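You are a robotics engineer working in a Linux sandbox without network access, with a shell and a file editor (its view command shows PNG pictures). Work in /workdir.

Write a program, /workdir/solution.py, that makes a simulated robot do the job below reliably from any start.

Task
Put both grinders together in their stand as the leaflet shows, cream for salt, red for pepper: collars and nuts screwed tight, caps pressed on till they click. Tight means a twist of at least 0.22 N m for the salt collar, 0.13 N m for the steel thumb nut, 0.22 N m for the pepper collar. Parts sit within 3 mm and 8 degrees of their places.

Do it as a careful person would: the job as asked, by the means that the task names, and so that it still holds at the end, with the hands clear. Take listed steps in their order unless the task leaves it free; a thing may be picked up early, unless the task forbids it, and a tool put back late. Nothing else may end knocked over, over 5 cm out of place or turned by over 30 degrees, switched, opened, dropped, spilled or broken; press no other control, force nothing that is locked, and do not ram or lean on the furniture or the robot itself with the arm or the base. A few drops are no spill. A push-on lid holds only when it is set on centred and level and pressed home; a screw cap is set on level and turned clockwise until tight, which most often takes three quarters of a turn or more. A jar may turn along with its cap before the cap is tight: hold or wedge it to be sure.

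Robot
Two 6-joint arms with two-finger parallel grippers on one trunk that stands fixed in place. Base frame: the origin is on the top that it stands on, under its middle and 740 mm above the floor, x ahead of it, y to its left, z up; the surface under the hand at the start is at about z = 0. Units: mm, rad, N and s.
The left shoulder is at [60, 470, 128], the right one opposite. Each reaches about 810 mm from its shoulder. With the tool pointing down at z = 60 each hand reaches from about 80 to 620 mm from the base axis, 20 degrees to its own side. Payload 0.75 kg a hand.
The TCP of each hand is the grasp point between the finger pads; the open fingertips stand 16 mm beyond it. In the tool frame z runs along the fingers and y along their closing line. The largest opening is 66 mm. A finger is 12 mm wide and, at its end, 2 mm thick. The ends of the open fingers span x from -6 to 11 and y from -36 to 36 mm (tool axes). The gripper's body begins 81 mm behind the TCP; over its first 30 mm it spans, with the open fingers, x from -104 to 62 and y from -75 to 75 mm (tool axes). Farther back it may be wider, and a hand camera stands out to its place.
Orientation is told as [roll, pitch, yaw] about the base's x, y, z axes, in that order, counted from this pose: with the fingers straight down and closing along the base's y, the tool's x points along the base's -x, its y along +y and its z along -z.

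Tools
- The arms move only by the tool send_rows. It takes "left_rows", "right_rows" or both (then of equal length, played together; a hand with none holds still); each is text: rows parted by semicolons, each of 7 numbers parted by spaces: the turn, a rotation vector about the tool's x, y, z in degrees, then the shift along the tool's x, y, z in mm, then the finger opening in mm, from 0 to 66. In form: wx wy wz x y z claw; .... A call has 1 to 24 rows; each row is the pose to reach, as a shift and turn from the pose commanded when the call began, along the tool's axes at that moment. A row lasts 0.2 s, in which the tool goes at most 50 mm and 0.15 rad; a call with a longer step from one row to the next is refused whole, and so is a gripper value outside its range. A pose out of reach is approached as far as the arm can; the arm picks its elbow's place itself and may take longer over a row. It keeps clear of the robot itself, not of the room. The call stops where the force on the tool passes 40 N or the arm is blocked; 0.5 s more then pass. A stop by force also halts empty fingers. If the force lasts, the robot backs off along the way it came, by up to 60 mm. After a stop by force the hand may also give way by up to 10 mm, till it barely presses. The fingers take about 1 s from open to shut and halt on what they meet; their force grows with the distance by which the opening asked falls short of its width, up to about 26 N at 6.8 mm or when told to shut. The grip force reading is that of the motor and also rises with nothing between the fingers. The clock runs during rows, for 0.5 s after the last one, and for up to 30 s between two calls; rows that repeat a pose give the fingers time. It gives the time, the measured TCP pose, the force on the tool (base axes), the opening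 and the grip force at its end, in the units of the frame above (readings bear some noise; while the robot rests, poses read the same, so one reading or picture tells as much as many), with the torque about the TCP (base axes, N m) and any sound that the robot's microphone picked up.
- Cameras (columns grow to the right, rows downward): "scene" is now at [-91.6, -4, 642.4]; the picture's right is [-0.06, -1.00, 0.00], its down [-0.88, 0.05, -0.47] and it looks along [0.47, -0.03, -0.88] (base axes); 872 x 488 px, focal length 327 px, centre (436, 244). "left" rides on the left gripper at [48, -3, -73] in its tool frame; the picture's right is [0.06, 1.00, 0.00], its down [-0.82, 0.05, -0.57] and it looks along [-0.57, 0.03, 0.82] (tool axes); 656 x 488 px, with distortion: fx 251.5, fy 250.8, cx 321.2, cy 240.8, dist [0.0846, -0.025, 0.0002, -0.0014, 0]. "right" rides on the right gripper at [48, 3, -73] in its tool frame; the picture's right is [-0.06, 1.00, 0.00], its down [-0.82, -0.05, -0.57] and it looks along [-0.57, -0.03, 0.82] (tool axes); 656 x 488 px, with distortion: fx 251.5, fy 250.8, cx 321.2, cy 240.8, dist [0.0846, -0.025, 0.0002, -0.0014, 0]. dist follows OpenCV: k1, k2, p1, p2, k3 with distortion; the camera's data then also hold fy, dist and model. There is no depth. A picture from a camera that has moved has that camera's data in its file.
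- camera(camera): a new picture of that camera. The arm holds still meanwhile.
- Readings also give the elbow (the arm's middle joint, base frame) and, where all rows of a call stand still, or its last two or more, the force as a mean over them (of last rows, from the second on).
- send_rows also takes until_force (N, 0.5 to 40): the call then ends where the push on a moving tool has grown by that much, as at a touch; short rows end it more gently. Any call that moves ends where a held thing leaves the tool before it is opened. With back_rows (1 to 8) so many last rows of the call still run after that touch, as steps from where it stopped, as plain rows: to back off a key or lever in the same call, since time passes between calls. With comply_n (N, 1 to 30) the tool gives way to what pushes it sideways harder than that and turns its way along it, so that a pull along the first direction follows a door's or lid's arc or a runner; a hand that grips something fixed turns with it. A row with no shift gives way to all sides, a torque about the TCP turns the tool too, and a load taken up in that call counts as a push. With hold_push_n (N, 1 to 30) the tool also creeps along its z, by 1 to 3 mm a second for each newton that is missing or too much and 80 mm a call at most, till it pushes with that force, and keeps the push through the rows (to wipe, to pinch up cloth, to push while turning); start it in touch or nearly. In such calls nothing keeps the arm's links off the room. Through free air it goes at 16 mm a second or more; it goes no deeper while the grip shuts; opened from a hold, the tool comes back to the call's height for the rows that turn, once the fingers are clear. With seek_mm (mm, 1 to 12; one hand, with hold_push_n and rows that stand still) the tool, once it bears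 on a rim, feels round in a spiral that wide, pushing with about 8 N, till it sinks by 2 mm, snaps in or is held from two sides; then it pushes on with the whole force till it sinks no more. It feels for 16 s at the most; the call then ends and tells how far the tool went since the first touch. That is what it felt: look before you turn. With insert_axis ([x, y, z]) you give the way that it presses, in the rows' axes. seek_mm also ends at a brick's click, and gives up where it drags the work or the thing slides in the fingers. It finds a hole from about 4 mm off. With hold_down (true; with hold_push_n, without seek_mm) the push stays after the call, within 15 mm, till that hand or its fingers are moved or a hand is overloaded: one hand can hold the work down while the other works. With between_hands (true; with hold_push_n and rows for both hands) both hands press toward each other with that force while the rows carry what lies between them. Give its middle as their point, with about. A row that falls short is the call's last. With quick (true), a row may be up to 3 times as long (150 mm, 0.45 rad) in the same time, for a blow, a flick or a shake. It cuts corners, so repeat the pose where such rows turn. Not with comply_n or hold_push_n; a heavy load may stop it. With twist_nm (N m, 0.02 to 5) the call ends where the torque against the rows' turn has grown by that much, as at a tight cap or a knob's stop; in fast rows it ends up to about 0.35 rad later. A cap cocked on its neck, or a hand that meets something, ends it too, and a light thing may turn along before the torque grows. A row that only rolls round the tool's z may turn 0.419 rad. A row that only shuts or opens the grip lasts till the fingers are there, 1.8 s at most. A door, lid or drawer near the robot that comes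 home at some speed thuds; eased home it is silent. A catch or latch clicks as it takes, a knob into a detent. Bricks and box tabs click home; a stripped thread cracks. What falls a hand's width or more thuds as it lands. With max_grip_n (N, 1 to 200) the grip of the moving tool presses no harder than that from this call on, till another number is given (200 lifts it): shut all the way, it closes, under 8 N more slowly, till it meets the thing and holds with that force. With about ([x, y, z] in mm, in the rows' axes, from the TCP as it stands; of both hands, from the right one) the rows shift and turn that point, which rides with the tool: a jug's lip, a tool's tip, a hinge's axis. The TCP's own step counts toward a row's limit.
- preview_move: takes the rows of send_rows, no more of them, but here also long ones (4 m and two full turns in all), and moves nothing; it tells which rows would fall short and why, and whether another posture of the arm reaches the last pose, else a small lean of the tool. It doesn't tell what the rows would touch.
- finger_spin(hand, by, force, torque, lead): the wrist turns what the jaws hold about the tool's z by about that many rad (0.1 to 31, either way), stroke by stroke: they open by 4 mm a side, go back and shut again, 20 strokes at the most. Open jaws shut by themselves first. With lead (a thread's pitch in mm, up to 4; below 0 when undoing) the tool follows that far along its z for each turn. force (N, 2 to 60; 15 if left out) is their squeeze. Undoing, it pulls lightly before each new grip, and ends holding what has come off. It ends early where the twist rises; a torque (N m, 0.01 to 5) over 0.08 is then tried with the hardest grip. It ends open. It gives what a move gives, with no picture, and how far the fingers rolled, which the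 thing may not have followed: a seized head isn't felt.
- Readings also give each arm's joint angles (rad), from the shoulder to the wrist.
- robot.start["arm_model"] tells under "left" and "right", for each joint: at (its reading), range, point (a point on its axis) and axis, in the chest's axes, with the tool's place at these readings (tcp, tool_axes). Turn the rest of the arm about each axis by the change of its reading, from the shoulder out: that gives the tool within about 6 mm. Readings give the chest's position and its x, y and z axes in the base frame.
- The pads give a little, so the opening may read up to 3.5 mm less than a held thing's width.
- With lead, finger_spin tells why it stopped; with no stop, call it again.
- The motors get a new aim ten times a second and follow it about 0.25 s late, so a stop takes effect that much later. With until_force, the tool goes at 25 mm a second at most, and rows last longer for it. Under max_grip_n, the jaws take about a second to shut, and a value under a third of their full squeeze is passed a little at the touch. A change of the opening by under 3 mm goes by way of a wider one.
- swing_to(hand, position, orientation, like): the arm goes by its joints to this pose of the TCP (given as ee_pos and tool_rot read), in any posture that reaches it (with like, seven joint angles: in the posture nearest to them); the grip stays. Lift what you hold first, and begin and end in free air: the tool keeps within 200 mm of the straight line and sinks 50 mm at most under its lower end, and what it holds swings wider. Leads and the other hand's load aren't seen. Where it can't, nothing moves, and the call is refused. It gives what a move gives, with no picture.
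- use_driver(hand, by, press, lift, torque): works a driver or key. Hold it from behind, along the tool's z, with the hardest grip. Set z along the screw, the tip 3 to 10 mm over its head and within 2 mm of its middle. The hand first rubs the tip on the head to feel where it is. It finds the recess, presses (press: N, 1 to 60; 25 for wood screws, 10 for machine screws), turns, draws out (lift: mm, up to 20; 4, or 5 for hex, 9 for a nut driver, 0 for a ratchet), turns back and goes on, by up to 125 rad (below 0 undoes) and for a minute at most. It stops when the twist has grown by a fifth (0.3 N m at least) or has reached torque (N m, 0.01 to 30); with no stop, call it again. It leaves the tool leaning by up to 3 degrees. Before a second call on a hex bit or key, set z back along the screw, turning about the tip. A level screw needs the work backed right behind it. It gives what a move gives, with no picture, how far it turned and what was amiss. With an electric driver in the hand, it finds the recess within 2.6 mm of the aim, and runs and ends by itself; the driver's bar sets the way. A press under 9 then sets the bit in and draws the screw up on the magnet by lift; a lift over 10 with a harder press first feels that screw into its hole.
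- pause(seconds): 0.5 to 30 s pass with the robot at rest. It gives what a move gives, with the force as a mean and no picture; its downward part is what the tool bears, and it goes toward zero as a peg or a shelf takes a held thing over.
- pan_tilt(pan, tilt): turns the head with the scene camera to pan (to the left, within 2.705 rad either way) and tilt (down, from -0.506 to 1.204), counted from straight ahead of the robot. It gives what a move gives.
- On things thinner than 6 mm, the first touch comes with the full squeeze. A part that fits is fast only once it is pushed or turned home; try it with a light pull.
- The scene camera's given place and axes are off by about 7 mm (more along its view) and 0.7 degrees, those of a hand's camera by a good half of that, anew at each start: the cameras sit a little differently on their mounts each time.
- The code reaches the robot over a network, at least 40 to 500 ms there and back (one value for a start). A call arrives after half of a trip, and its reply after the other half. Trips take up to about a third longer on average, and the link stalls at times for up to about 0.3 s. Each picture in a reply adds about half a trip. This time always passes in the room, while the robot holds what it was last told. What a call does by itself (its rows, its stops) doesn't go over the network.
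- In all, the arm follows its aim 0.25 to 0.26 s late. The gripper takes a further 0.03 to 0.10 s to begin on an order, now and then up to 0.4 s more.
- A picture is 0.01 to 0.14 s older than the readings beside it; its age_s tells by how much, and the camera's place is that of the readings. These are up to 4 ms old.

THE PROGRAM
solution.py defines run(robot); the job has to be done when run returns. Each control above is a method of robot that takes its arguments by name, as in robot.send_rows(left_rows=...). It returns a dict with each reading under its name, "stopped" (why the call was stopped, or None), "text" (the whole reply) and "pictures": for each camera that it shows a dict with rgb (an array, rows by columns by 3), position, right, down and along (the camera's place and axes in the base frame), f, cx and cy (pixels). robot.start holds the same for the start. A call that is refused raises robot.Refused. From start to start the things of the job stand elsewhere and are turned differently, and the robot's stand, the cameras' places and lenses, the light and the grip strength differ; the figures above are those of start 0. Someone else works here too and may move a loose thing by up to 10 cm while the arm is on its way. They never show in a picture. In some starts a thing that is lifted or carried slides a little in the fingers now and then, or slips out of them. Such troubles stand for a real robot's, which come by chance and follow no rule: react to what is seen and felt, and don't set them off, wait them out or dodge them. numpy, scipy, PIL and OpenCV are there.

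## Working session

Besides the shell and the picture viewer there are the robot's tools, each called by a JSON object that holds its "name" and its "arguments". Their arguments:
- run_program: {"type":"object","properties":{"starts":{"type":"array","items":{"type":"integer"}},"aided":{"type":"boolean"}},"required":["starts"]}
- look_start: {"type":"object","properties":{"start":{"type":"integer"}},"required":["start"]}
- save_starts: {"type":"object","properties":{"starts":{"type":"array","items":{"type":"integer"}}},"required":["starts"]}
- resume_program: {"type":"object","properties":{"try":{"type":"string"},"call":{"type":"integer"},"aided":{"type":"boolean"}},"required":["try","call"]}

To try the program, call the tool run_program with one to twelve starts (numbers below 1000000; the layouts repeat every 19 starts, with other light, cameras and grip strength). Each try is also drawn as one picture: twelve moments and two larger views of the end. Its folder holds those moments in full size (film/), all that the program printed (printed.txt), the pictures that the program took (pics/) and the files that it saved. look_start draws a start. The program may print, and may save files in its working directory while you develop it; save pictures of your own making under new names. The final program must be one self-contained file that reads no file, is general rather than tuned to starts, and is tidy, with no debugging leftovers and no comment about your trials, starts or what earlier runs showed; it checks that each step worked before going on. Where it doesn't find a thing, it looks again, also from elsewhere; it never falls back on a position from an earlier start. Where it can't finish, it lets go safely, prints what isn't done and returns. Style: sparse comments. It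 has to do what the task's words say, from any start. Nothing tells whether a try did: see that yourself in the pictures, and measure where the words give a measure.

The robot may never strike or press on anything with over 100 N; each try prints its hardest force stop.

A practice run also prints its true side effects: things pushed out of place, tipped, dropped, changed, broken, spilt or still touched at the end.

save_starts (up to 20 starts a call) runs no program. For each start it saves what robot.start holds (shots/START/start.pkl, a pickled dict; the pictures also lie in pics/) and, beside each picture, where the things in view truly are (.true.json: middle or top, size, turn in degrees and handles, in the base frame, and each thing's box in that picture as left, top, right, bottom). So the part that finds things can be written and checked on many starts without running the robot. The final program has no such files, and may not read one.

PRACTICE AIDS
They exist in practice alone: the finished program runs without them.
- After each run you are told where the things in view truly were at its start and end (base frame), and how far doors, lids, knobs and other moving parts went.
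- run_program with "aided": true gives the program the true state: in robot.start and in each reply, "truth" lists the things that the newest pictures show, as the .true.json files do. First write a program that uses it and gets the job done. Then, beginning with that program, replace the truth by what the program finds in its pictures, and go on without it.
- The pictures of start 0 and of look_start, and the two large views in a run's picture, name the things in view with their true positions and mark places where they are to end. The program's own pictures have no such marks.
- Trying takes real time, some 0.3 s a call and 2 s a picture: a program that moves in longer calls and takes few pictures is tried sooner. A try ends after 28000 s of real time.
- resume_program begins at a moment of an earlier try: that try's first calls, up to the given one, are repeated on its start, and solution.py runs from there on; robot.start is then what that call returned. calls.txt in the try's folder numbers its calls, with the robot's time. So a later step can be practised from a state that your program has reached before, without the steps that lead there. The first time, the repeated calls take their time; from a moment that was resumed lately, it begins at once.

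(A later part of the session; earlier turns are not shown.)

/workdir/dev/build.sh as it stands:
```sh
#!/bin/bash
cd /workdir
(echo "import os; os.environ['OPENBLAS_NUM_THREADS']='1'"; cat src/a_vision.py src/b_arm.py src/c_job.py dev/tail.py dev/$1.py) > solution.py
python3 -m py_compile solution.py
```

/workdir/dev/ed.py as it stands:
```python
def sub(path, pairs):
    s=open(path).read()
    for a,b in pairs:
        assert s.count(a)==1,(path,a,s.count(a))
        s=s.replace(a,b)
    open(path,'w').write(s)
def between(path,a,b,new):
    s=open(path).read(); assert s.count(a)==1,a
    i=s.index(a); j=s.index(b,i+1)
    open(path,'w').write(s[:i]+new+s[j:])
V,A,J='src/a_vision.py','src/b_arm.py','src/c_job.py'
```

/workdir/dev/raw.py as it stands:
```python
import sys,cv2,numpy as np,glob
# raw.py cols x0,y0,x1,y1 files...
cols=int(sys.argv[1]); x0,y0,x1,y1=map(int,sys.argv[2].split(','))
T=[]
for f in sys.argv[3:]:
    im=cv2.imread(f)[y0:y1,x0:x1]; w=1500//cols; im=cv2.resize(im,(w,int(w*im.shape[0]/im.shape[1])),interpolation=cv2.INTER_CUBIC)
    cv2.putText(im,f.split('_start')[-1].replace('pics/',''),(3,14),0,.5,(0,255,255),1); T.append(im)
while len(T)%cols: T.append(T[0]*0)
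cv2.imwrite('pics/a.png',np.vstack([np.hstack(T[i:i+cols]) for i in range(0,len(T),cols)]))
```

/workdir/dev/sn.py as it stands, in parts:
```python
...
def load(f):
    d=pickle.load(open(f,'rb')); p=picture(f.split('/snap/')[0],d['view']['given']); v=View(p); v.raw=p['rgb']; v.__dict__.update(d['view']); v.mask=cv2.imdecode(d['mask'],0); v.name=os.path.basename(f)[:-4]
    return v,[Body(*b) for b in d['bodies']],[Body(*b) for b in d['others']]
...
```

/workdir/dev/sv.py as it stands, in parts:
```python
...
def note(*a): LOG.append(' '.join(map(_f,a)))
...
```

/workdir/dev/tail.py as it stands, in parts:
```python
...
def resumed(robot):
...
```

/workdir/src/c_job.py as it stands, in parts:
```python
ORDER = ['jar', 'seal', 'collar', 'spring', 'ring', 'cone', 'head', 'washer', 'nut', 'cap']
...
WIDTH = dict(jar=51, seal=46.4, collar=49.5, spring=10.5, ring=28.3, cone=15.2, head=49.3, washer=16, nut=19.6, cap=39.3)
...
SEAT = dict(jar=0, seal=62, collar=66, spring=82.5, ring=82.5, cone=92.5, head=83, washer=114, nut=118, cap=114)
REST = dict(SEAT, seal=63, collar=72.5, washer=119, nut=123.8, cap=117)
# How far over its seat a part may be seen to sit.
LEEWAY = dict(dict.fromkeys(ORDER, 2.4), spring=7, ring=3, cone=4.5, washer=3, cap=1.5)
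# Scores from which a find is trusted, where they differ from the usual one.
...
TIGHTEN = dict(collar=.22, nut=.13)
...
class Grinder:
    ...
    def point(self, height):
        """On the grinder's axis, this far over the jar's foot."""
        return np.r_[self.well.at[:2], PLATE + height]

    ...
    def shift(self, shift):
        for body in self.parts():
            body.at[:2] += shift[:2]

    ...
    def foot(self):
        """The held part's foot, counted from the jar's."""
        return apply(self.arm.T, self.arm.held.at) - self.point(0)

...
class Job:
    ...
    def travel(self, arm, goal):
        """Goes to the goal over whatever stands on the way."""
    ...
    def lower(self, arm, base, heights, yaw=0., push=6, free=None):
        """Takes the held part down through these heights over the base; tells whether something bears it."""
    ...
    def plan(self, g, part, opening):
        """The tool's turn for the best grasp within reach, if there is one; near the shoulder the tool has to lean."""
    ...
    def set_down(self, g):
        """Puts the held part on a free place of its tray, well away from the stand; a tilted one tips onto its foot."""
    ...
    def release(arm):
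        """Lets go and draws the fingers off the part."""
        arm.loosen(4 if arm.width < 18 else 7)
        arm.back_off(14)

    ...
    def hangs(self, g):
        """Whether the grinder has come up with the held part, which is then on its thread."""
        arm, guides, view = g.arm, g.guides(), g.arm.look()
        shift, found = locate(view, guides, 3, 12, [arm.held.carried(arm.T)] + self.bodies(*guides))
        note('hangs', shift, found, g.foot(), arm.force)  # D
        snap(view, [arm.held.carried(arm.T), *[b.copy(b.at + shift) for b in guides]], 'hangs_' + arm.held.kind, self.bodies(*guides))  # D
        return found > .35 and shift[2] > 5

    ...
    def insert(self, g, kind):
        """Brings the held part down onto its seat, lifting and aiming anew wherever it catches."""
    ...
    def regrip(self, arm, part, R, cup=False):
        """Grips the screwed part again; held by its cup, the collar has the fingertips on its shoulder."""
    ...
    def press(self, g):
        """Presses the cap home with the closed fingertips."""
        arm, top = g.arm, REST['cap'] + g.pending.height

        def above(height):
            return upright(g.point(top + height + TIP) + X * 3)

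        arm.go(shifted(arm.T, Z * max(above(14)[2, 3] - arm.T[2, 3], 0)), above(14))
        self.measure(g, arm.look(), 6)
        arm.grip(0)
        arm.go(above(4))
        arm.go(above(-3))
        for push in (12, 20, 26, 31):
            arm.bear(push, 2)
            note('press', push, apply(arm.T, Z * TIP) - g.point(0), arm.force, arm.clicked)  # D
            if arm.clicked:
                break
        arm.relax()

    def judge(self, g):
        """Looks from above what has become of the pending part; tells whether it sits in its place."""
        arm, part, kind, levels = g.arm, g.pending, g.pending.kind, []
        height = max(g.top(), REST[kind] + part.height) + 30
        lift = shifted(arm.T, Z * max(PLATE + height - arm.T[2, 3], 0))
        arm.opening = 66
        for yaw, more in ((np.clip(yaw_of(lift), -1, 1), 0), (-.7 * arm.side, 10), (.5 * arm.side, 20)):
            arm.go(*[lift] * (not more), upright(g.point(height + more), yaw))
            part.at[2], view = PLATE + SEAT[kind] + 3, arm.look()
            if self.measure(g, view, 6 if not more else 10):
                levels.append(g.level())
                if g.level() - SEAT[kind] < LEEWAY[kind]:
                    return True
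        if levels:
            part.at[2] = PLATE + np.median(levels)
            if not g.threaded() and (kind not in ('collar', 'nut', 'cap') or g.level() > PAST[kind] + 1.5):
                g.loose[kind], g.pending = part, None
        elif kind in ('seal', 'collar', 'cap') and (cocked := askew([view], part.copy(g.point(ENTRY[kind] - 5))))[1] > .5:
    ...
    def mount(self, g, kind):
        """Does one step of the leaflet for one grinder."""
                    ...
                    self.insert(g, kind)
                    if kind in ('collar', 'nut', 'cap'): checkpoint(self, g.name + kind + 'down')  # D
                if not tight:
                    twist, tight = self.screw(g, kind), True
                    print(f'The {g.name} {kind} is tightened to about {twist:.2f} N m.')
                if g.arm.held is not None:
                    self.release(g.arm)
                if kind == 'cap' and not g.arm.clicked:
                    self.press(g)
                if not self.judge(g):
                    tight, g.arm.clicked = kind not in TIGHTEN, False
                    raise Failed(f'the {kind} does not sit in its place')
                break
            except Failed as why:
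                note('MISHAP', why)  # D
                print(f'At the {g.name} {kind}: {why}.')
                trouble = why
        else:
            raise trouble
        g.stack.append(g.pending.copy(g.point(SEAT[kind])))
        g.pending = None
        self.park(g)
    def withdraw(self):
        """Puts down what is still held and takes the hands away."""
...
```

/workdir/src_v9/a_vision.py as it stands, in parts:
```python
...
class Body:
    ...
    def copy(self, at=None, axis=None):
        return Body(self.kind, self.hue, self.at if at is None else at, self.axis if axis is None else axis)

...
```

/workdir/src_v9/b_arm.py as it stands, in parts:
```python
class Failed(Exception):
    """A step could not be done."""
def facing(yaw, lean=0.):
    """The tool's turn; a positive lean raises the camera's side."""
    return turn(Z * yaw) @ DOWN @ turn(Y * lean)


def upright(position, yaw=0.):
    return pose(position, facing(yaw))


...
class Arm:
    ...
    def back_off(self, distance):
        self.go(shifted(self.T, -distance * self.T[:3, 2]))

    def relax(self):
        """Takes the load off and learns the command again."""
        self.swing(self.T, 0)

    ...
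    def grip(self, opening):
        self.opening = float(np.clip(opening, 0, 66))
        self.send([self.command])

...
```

View /workdir/pics/a.png

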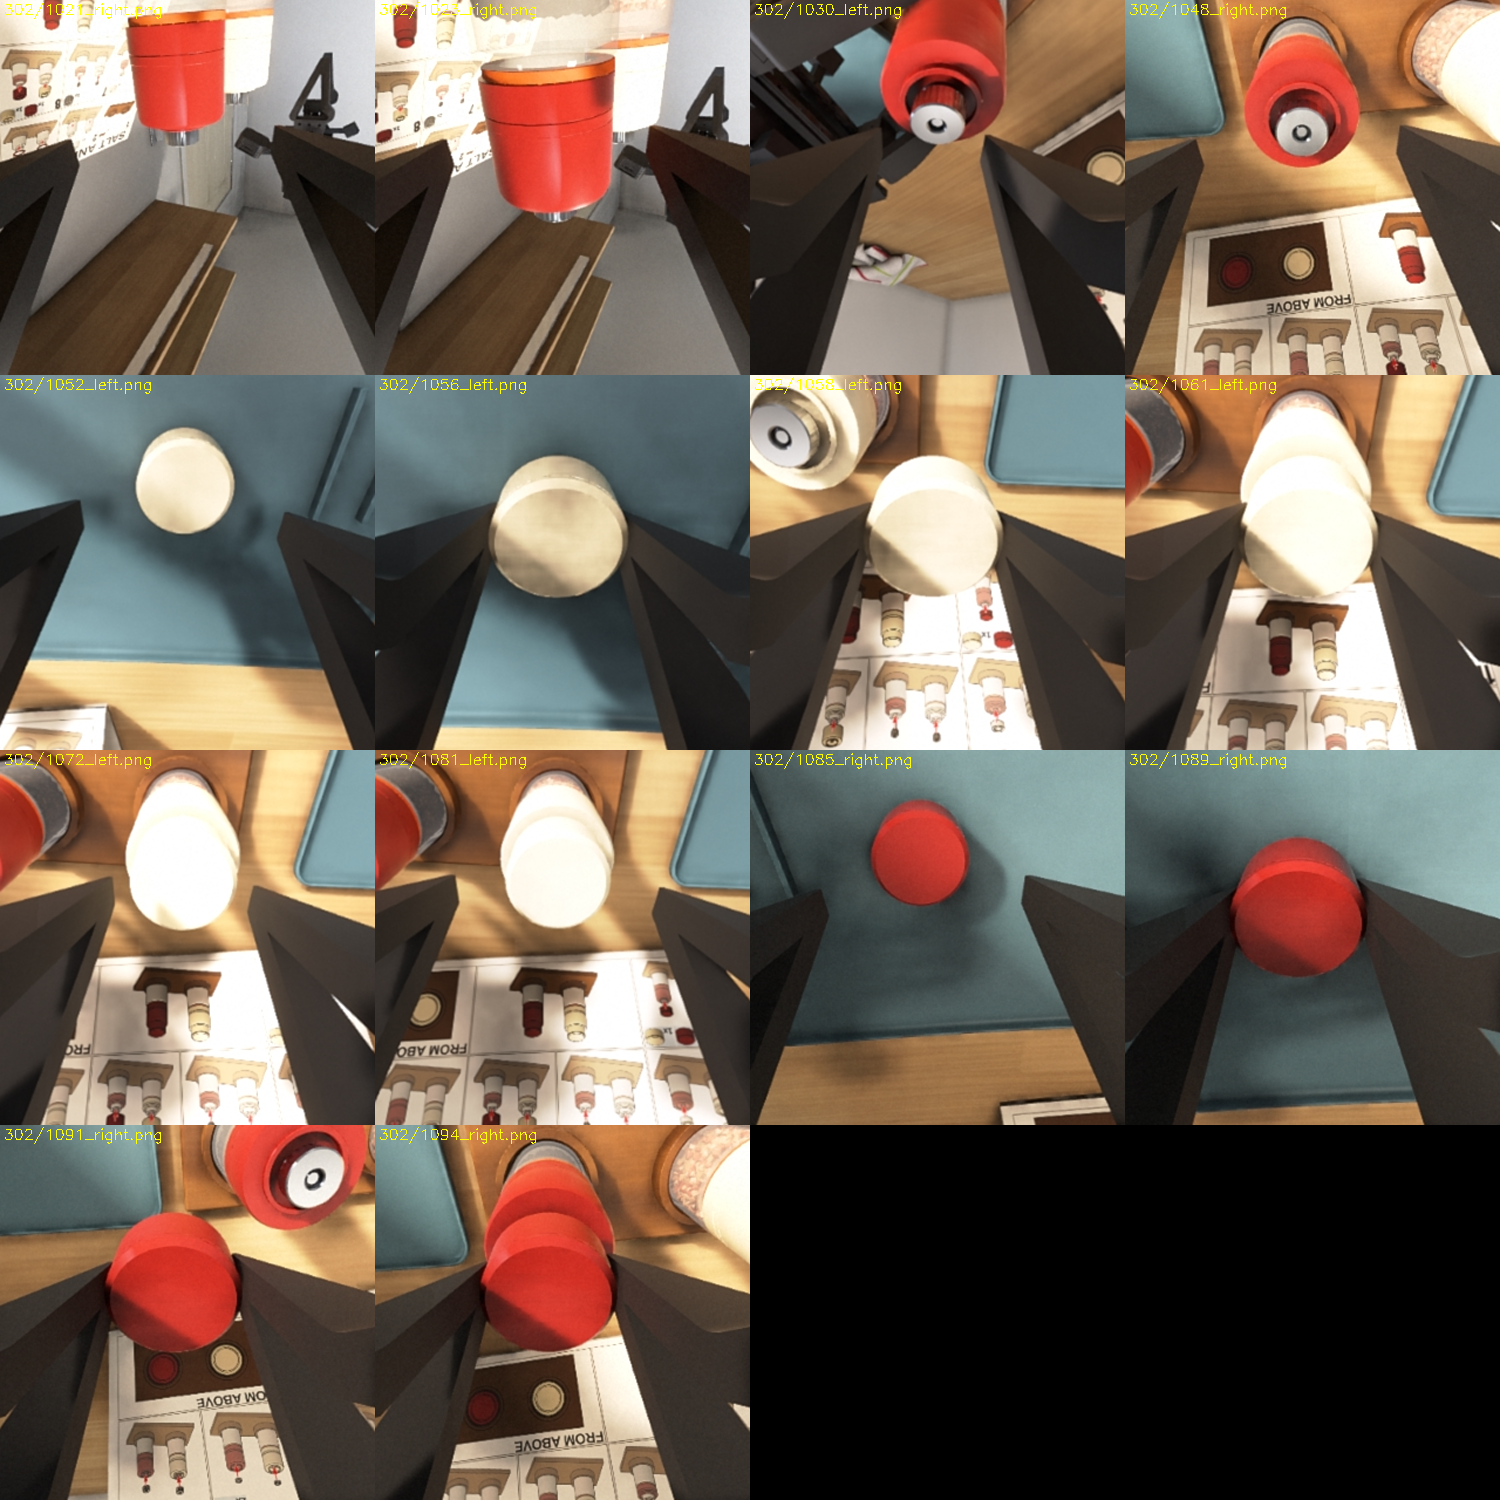

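```bash
cd /workdir; F=$(ls runs/033_start302/pics/11??_*.png); echo $F; G=$(for s in 305 309; do ls runs/033_start$s/pics/*.png | sort -V | tail -2; done); python3 dev/raw.py 3 220,100,440,320 $F $G; python3 - <<'E'
import json,glob
for f in sorted(glob.glob('runs/033_start302/pics/1[01]??_right.json'))[-4:]:
    j=json.load(open(f)); print(f,{k:v for k,v in j.items() if k in('position','along')})
E
```

```text
runs/033_start302/pics/1105_right.png runs/033_start302/pics/1117_right.png
runs/033_start302/pics/1091_right.json {'position': [219.4, -141.7, 262.8], 'along': [0.5866, -0.0867, -0.8052]}
runs/033_start302/pics/1094_right.json {'position': [199.2, -86.6, 231.7], 'along': [0.5977, -0.0831, -0.7974]}
runs/033_start302/pics/1105_right.json {'position': [200.4, -85.2, 255.2], 'along': [0.5883, -0.0864, -0.804]}
runs/033_start302/pics/1117_right.json {'position': [198.7, -84.7, 254.0], 'along': [0.5858, -0.0901, -0.8054]}
```

View /workdir/pics/a.png

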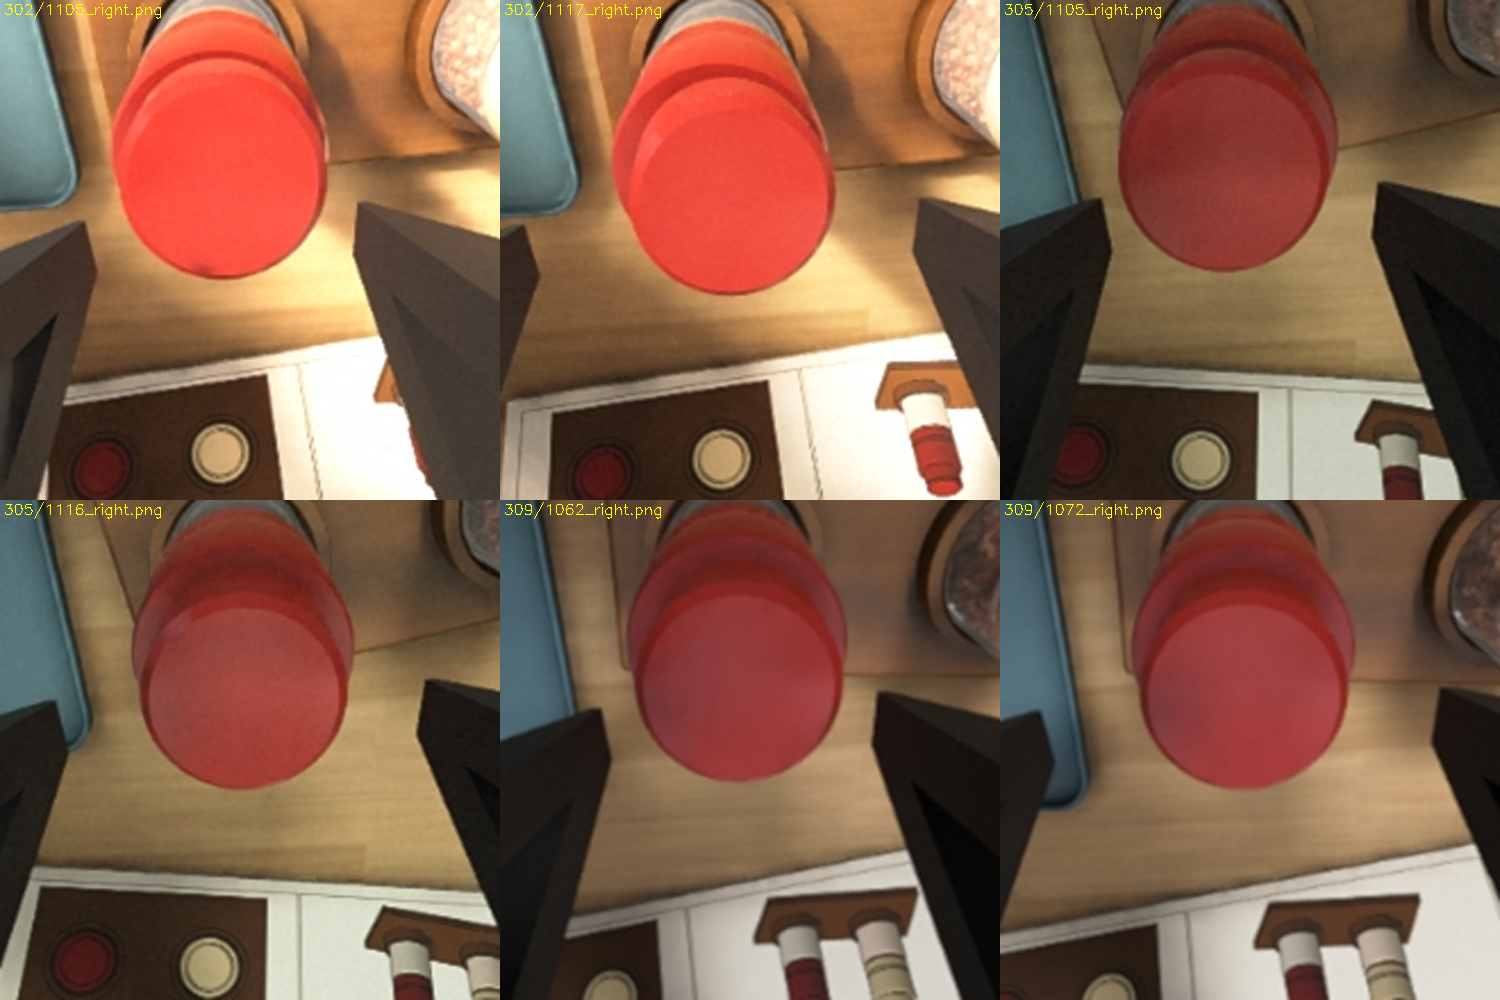

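```bash
cd /workdir; python3 - <<'E'
import sys; sys.path.insert(0,'dev')
from ed import *
sub(J,[("cone=4.5, washer=3, cap=1.5)","cone=4.5, washer=3)"),
("""            if arm.clicked:
                break
        arm.relax()

""","""            if arm.clicked:
                break
        arm.relax()

    def try_cap(self, g):
        \"\"\"Pulls at a cap that has not clicked; unless the grinder comes along, it is laid back to be set on anew.\"\"\"
        arm = g.arm
        arm.back_off(14)
        arm.grip(WIDTH['cap'] + 17)
        if not self.regrip(arm, g.pending.copy(g.point(REST['cap'])), facing(0)):
            raise Failed('the cap was not gripped well')
        arm.back_off(13)
        if not self.hangs(g):
            g.pending = None
            self.set_down(g)
            raise Failed('the cap does not click')
        self.lower(arm, g.point(0), np.arange(g.foot()[2] - 3, SEAT['cap'] - 8, -3))
        arm.clicked = True
        self.release(arm)

"""),
("""                    self.press(g)
                if not self.judge(g):
                    tight, g.arm.clicked = kind not in TIGHTEN, False
""","""                    self.press(g)
                    if not g.arm.clicked:
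                        self.try_cap(g)
                if not self.judge(g):
                    tight = kind not in TIGHTEN
""")])
E
cat dev/x6.py; cat dev/res.sh; for s in runs/029_start*; do echo $s $(ls $s | grep -E "ck_.*(pepper|salt)nut|ck_.*pepper.*nut|cap" | tr '\n' ' '); done | cut -c1-300; for d in runs/02[3-9]_*; do n=$(grep -c "heard: snap" $d/notes.txt); m=$(grep -E "measure (salt|pepper) cap" $d/notes.txt | awk '{print $3}' | sort -u | wc -l); echo -n "$n/$m "; done; echo; grep -n -B3 -A6 "swing_to" runs/033_start306/calls.txt | sed -n 1,5p
```

```text
def run(robot):
    robot,job=resumed(robot)
    try:
        if job is None:
            job=Job(robot); job.survey(); job.grinders[1].arm.grip(66); checkpoint(job,'survey')
        for i,kind in enumerate(ORDER):
            for g in job.grinders:
                if len(g.stack)==i: job.mount(g,kind); checkpoint(job,g.name+kind)
    except Failed as e: print('Stopped:',e); job.withdraw()
    for g in job.grinders: print(g.name,ORDER[len(g.stack):])
#!/bin/bash
# res.sh run tag : selects checkpoint, prints call number
f=$(ls /workdir/runs/$1*/ck_*_$2.pkl | tail -1); echo $f > /workdir/dev/resume.txt
t=$(basename $f | cut -d_ -f2); echo $f; awk -v t=$t '$2>t-0.06 && $2<t+0.06' $(dirname $f)/calls.txt
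runs/029_start211 ck_745.1_saltnutdown.pkl ck_991.6_saltnut.pkl
runs/029_start212 ck_1137.9_saltnut.pkl ck_1187.4_peppernutdown.pkl ck_1465.1_peppernut.pkl ck_1502.1_saltcapdown.pkl ck_1511.1_saltcap.pkl ck_1533.2_peppercapdown.pkl ck_1542.5_peppercap.pkl ck_867.3_saltnutdown.pkl
runs/029_start213 ck_1098.6_saltnut.pkl ck_1141.0_peppernutdown.pkl ck_1415.0_peppernut.pkl ck_1438.2_saltcapdown.pkl ck_1447.2_saltcap.pkl ck_1471.2_peppercapdown.pkl ck_1480.2_peppercap.pkl ck_828.0_saltnutdown.pkl
runs/029_start215 ck_1015.4_peppernutdown.pkl ck_1262.1_peppernut.pkl ck_1283.7_saltcapdown.pkl ck_1304.9_saltcap.pkl ck_1325.9_peppercapdown.pkl ck_1334.1_peppercap.pkl ck_730.5_saltnutdown.pkl ck_977.5_saltnut.pkl
runs/029_start217
runs/029_start218 ck_1068.0_peppernut.pkl ck_1084.0_saltcapdown.pkl ck_1090.9_saltcap.pkl ck_1107.5_peppercapdown.pkl ck_1114.5_peppercap.pkl ck_621.8_saltnutdown.pkl ck_824.0_saltnut.pkl ck_859.7_peppernutdown.pkl
runs/029_start220 ck_1198.1_saltnut.pkl ck_1243.0_peppernutdown.pkl ck_1529.6_peppernut.pkl ck_1554.0_saltcapdown.pkl ck_1563.7_saltcap.pkl ck_1585.7_peppercapdown.pkl ck_1594.5_peppercap.pkl ck_902.3_saltnutdown.pkl
runs/029_start221 ck_1200.6_peppernut.pkl ck_1217.5_saltcapdown.pkl ck_1225.2_saltcap.pkl ck_1244.5_peppercapdown.pkl ck_1251.7_peppercap.pkl ck_702.3_saltnutdown.pkl ck_923.2_saltnut.pkl ck_958.0_peppernutdown.pkl
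runs/029_start223 ck_1184.7_peppernut.pkl ck_1208.0_saltcapdown.pkl ck_1216.2_saltcap.pkl ck_1234.8_peppercapdown.pkl ck_1251.4_peppercap.pkl ck_700.7_saltnutdown.pkl ck_936.7_saltnut.pkl ck_973.5_peppernutdown.pkl
runs/029_start224 ck_1041.6_peppernutdown.pkl ck_1264.4_peppernut.pkl ck_1284.4_saltcapdown.pkl ck_1292.6_saltcap.pkl ck_1312.8_peppercapdown.pkl ck_1320.8_peppercap.pkl ck_757.0_saltnutdown.pkl ck_997.3_saltnut.pkl
runs/029_start76 ck_1233.6_peppernut.pkl ck_1256.1_saltcapdown.pkl ck_1263.8_saltcap.pkl ck_1283.8_peppercapdown.pkl ck_1291.6_peppercap.pkl ck_708.0_saltnutdown.pkl ck_955.9_saltnut.pkl ck_998.6_peppernutdown.pkl
runs/029_start77 ck_1070.6_saltnut.pkl ck_1110.8_peppernutdown.pkl ck_1356.5_peppernut.pkl ck_1376.7_saltcapdown.pkl ck_1385.3_saltcap.pkl ck_1406.3_peppercapdown.pkl ck_1414.3_peppercap.pkl ck_789.8_saltnutdown.pkl
/0 2/2 0/0 2/2 2/2 0/0 2/2 2/2 2/2 2/2 2/2 2/2 0/0 /0 /0 2/2 0/0 0/0 2/2 2/2 2/2 2/2 0/0 0/0 2/2 2/2 2/2 0/0 2/2 2/2 2/2 0/0 2/2 2/2 2/2 2/2 2/2 2/2 2/2 
1:1 1.9 s swing_to
2-2 2.0 s camera
3:3 4.1 s swing_to
4-4 4.2 s camera
5-5 8.6 s send_rows
grep: runs/023_start1/notes.txt: No such file or directory
grep: runs/023_start1/notes.txt: No such file or directory
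grep: runs/025_start0/notes.txt: No such file or directory
grep: runs/025_start0/notes.txt: No such file or directory
grep: runs/026_start1/notes.txt: No such file or directory
grep: runs/026_start1/notes.txt: No such file or directory
```

```bash
cd /workdir; cat > dev/x13.py <<'E'
def run(robot):
    robot,job=resumed(robot)
    real=Job.inspect; plan={}
    def inspect(self,g,reach):
        f=real(self,g,reach)
        if reach<5 and plan.get('on'):
            d=plan['offs'].pop(0) if plan['offs'] else 0; g.shift(plan['dir']*d); note('LAB offset',d)
        return f
    Job.inspect=inspect
    rp=Job.press
    def press(self,g): plan['on']=False; return rp(self,g)
    Job.press=press
    try:
        for g,d in zip(job.grinders,([0,1,0],[-.6,.8,0])):
            plan.update(on=True,offs=[4.5,4,3.5,3,2.5,2],dir=np.array(d))
            job.mount(g,'cap'); note('LAB mounted',g.name)
        g=job.grinders[0]; g.pending=g.stack.pop(); g.arm.clicked=False; g.levels=[]; note('LAB deaf')
        job.travel(g.arm,upright(g.point(175))); job.mount(g,'cap'); note('LAB mounted again')
    except Failed as e: print('Stopped:',e); job.withdraw()
    for g in job.grinders: print(g.name,ORDER[len(g.stack):])
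E
dev/build.sh x13; dev/res.sh 029_start218 peppernut; grep -n -i "" runs/033_start306/printed.txt | head -3; ls runs/033_start306/film
```

```text
/workdir/runs/029_start218/ck_1068.0_peppernut.pkl
914 1068.0 s send_rows
1:At the salt collar: the left arm was stopped.
2:The salt collar is tightened to about 0.33 N m.
3:The pepper collar is tightened to about 0.33 N m.
00_0s.png
01_40s.png
02_100s.png
03_145s.png
04_200s.png
05_280s.png
06_429s.png
07_588s.png
08_765s.png
09_898s.png
10_1053s.png
11_1219s.png
```

```bash
cd /workdir; ls runs | tail -30; cat dev/final.sh; cat dev/build.sh; head -c 600 solution.py; wc -l solution.py src/*.py
```

```text
029_start212
029_start213
029_start215
029_start217
029_start218
029_start220
029_start221
029_start223
029_start224
029_start76
029_start77
030_start75
030_start80
030_start92
031_start75
031_start80
031_start92
032_start75
032_start80
032_start92
033_start300
033_start301
033_start302
033_start303
033_start304
033_start305
033_start306
033_start307
033_start308
033_start309
#!/bin/bash
cd /workdir
cat src/a_vision.py src/b_arm.py src/c_job.py | grep -v '# D$' > solution.py
python3 -m py_compile solution.py && python3 dev/lint.py
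#!/bin/bash
cd /workdir
(echo "import os; os.environ['OPENBLAS_NUM_THREADS']='1'"; cat src/a_vision.py src/b_arm.py src/c_job.py dev/tail.py dev/$1.py) > solution.py
python3 -m py_compile solution.py
import os; os.environ['OPENBLAS_NUM_THREADS']='1'
"""Assembles the salt and the pepper grinder in their stand, in the leaflet's order.

Every part is a body of revolution, so it is found and measured by fitting its outline to the
hand cameras' pictures. The same fits calibrate the arms, whose readings are some degrees off.
Units: mm, rad, N. Poses are 4 x 4 matrices in the base frame.
"""
import re

import cv2
import numpy as np
from scipy.optimize import linear_sum_assignment
from scipy.spatial.transform import Rotation

cv2.setNumThreads(1)
X, Y, Z = np.eye(3)
DOWN = np.diag([-1., 1, -1])
no  1744 solution.py
   464 src/a_vision.py
   322 src/b_arm.py
   885 src/c_job.py
  3415 total
```

```bash
cd /workdir; cat dev/x13.py 2>/dev/null || ls dev; grep -n "try_cap" -n src/c_job.py
```

```text
def run(robot):
    robot,job=resumed(robot)
    real=Job.inspect; plan={}
    def inspect(self,g,reach):
        f=real(self,g,reach)
        if reach<5 and plan.get('on'):
            d=plan['offs'].pop(0) if plan['offs'] else 0; g.shift(plan['dir']*d); note('LAB offset',d)
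        return f
    Job.inspect=inspect
    rp=Job.press
    def press(self,g): plan['on']=False; return rp(self,g)
    Job.press=press
    try:
        for g,d in zip(job.grinders,([0,1,0],[-.6,.8,0])):
            plan.update(on=True,offs=[4.5,4,3.5,3,2.5,2],dir=np.array(d))
            job.mount(g,'cap'); note('LAB mounted',g.name)
        g=job.grinders[0]; g.pending=g.stack.pop(); g.arm.clicked=False; g.levels=[]; note('LAB deaf')
        job.travel(g.arm,upright(g.point(175))); job.mount(g,'cap'); note('LAB mounted again')
    except Failed as e: print('Stopped:',e); job.withdraw()
    for g in job.grinders: print(g.name,ORDER[len(g.stack):])
761:    def try_cap(self, g):
838:                        self.try_cap(g)
```

{"name": "resume_program", "arguments": {"try": "029_start218", "call": 914}}

```text
start 218: the program ran to its end; ended at 1358 s after 257 calls; force stops 6, the hardest at 66 N; side effects: none; picture: runs/034_start218/film.png
truly, at the start (base frame, mm): grinder stand middle [200.0, -3.0, 15.0], turned -91.0 degrees; rock salt jar middle [250.0, 318.0, 43.0], turned -90.0 degrees; jar seal middle [155.0, 318.0, 13.0], turned -90.0 degrees; ring burr middle [140.0, 160.0, 11.0], turned -90.0 degrees; cone burr middle [102.0, 200.0, 11.0], turned -90.0 degrees; salt twist head middle [250.0, 162.0, 21.0], turned -90.0 degrees; nylon washer middle [65.0, 240.0, 13.0], turned -90.0 degrees; peppercorn jar middle [250.0, -358.0, 43.0], turned -90.0 degrees; jar seal middle [155.0, -358.0, 13.0], turned -90.0 degrees; ring burr middle [140.0, -200.0, 11.0], turned -90.0 degrees; cone burr middle [102.0, -240.0, 11.0], turned -90.0 degrees; pepper twist head middle [250.0, -202.0, 21.0], turned -90.0 degrees; nylon washer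 middle [65.0, -280.0, 13.0], turned -90.0 degrees; salt collar middle [250.0, 240.0, 34.0], turned -90.0 degrees; steel thumb nut middle [65.0, 318.0, 10.0], turned -90.0 degrees; salt dust cap middle [165.0, 240.0, 15.0], turned -90.0 degrees
truly, at the end (base frame, mm): grinder stand middle [201.0, -6.0, 15.0], turned -92.0 degrees; rock salt jar middle [255.0, 321.0, 43.0], turned -155.0 degrees; salt twist head middle [255.0, 321.0, 104.0], turned -170.0 degrees; peppercorn jar middle [206.0, -58.0, 51.0], turned -175.0 degrees; jar seal middle [206.0, -59.0, 76.0], turned 139.0 degrees; pepper twist head middle [206.0, -58.0, 112.0], turned -25.0 degrees; salt collar middle [255.0, 321.0, 100.0], turned 33.0 degrees; pepper collar middle [206.0, -58.0, 108.0], turned -9.0 degrees; pepper dust cap middle [206.0, -58.0, 137.0], turned -88.0 degrees; salt parts tray middle [160.0, 240.0, 6.0], turned -90.0 degrees; pepper parts tray middle [160.0, -282.0, 6.0], turned -90.0 degrees; grinder leaflet middle [516.0, -99.0, 133.0], turned -78.0 degrees; blue napkin middle [465.0, 555.0, 22.0], its own corners [[454.0, 601.0, 1.0], [363.0, 583.0, 27.0], [410.0, 517.0, 1.0], [544.0, 565.0, 31.0]], 25% lying open
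At the salt cap: the cap does not click.
At the pepper cap: the cap does not click.
At the salt cap: the cap does not click.
At the salt cap: the left arm was stopped.
At the salt cap: the left arm was stopped.
At the salt cap: the left arm was stopped.
At the salt cap: the left arm was stopped.
At the salt cap: the left arm was stopped.
At the salt cap: the left arm was stopped.
At the salt cap: the cap was not gripped well.
Stopped: the cap was not gripped well
salt ['cap']
pepper []
```

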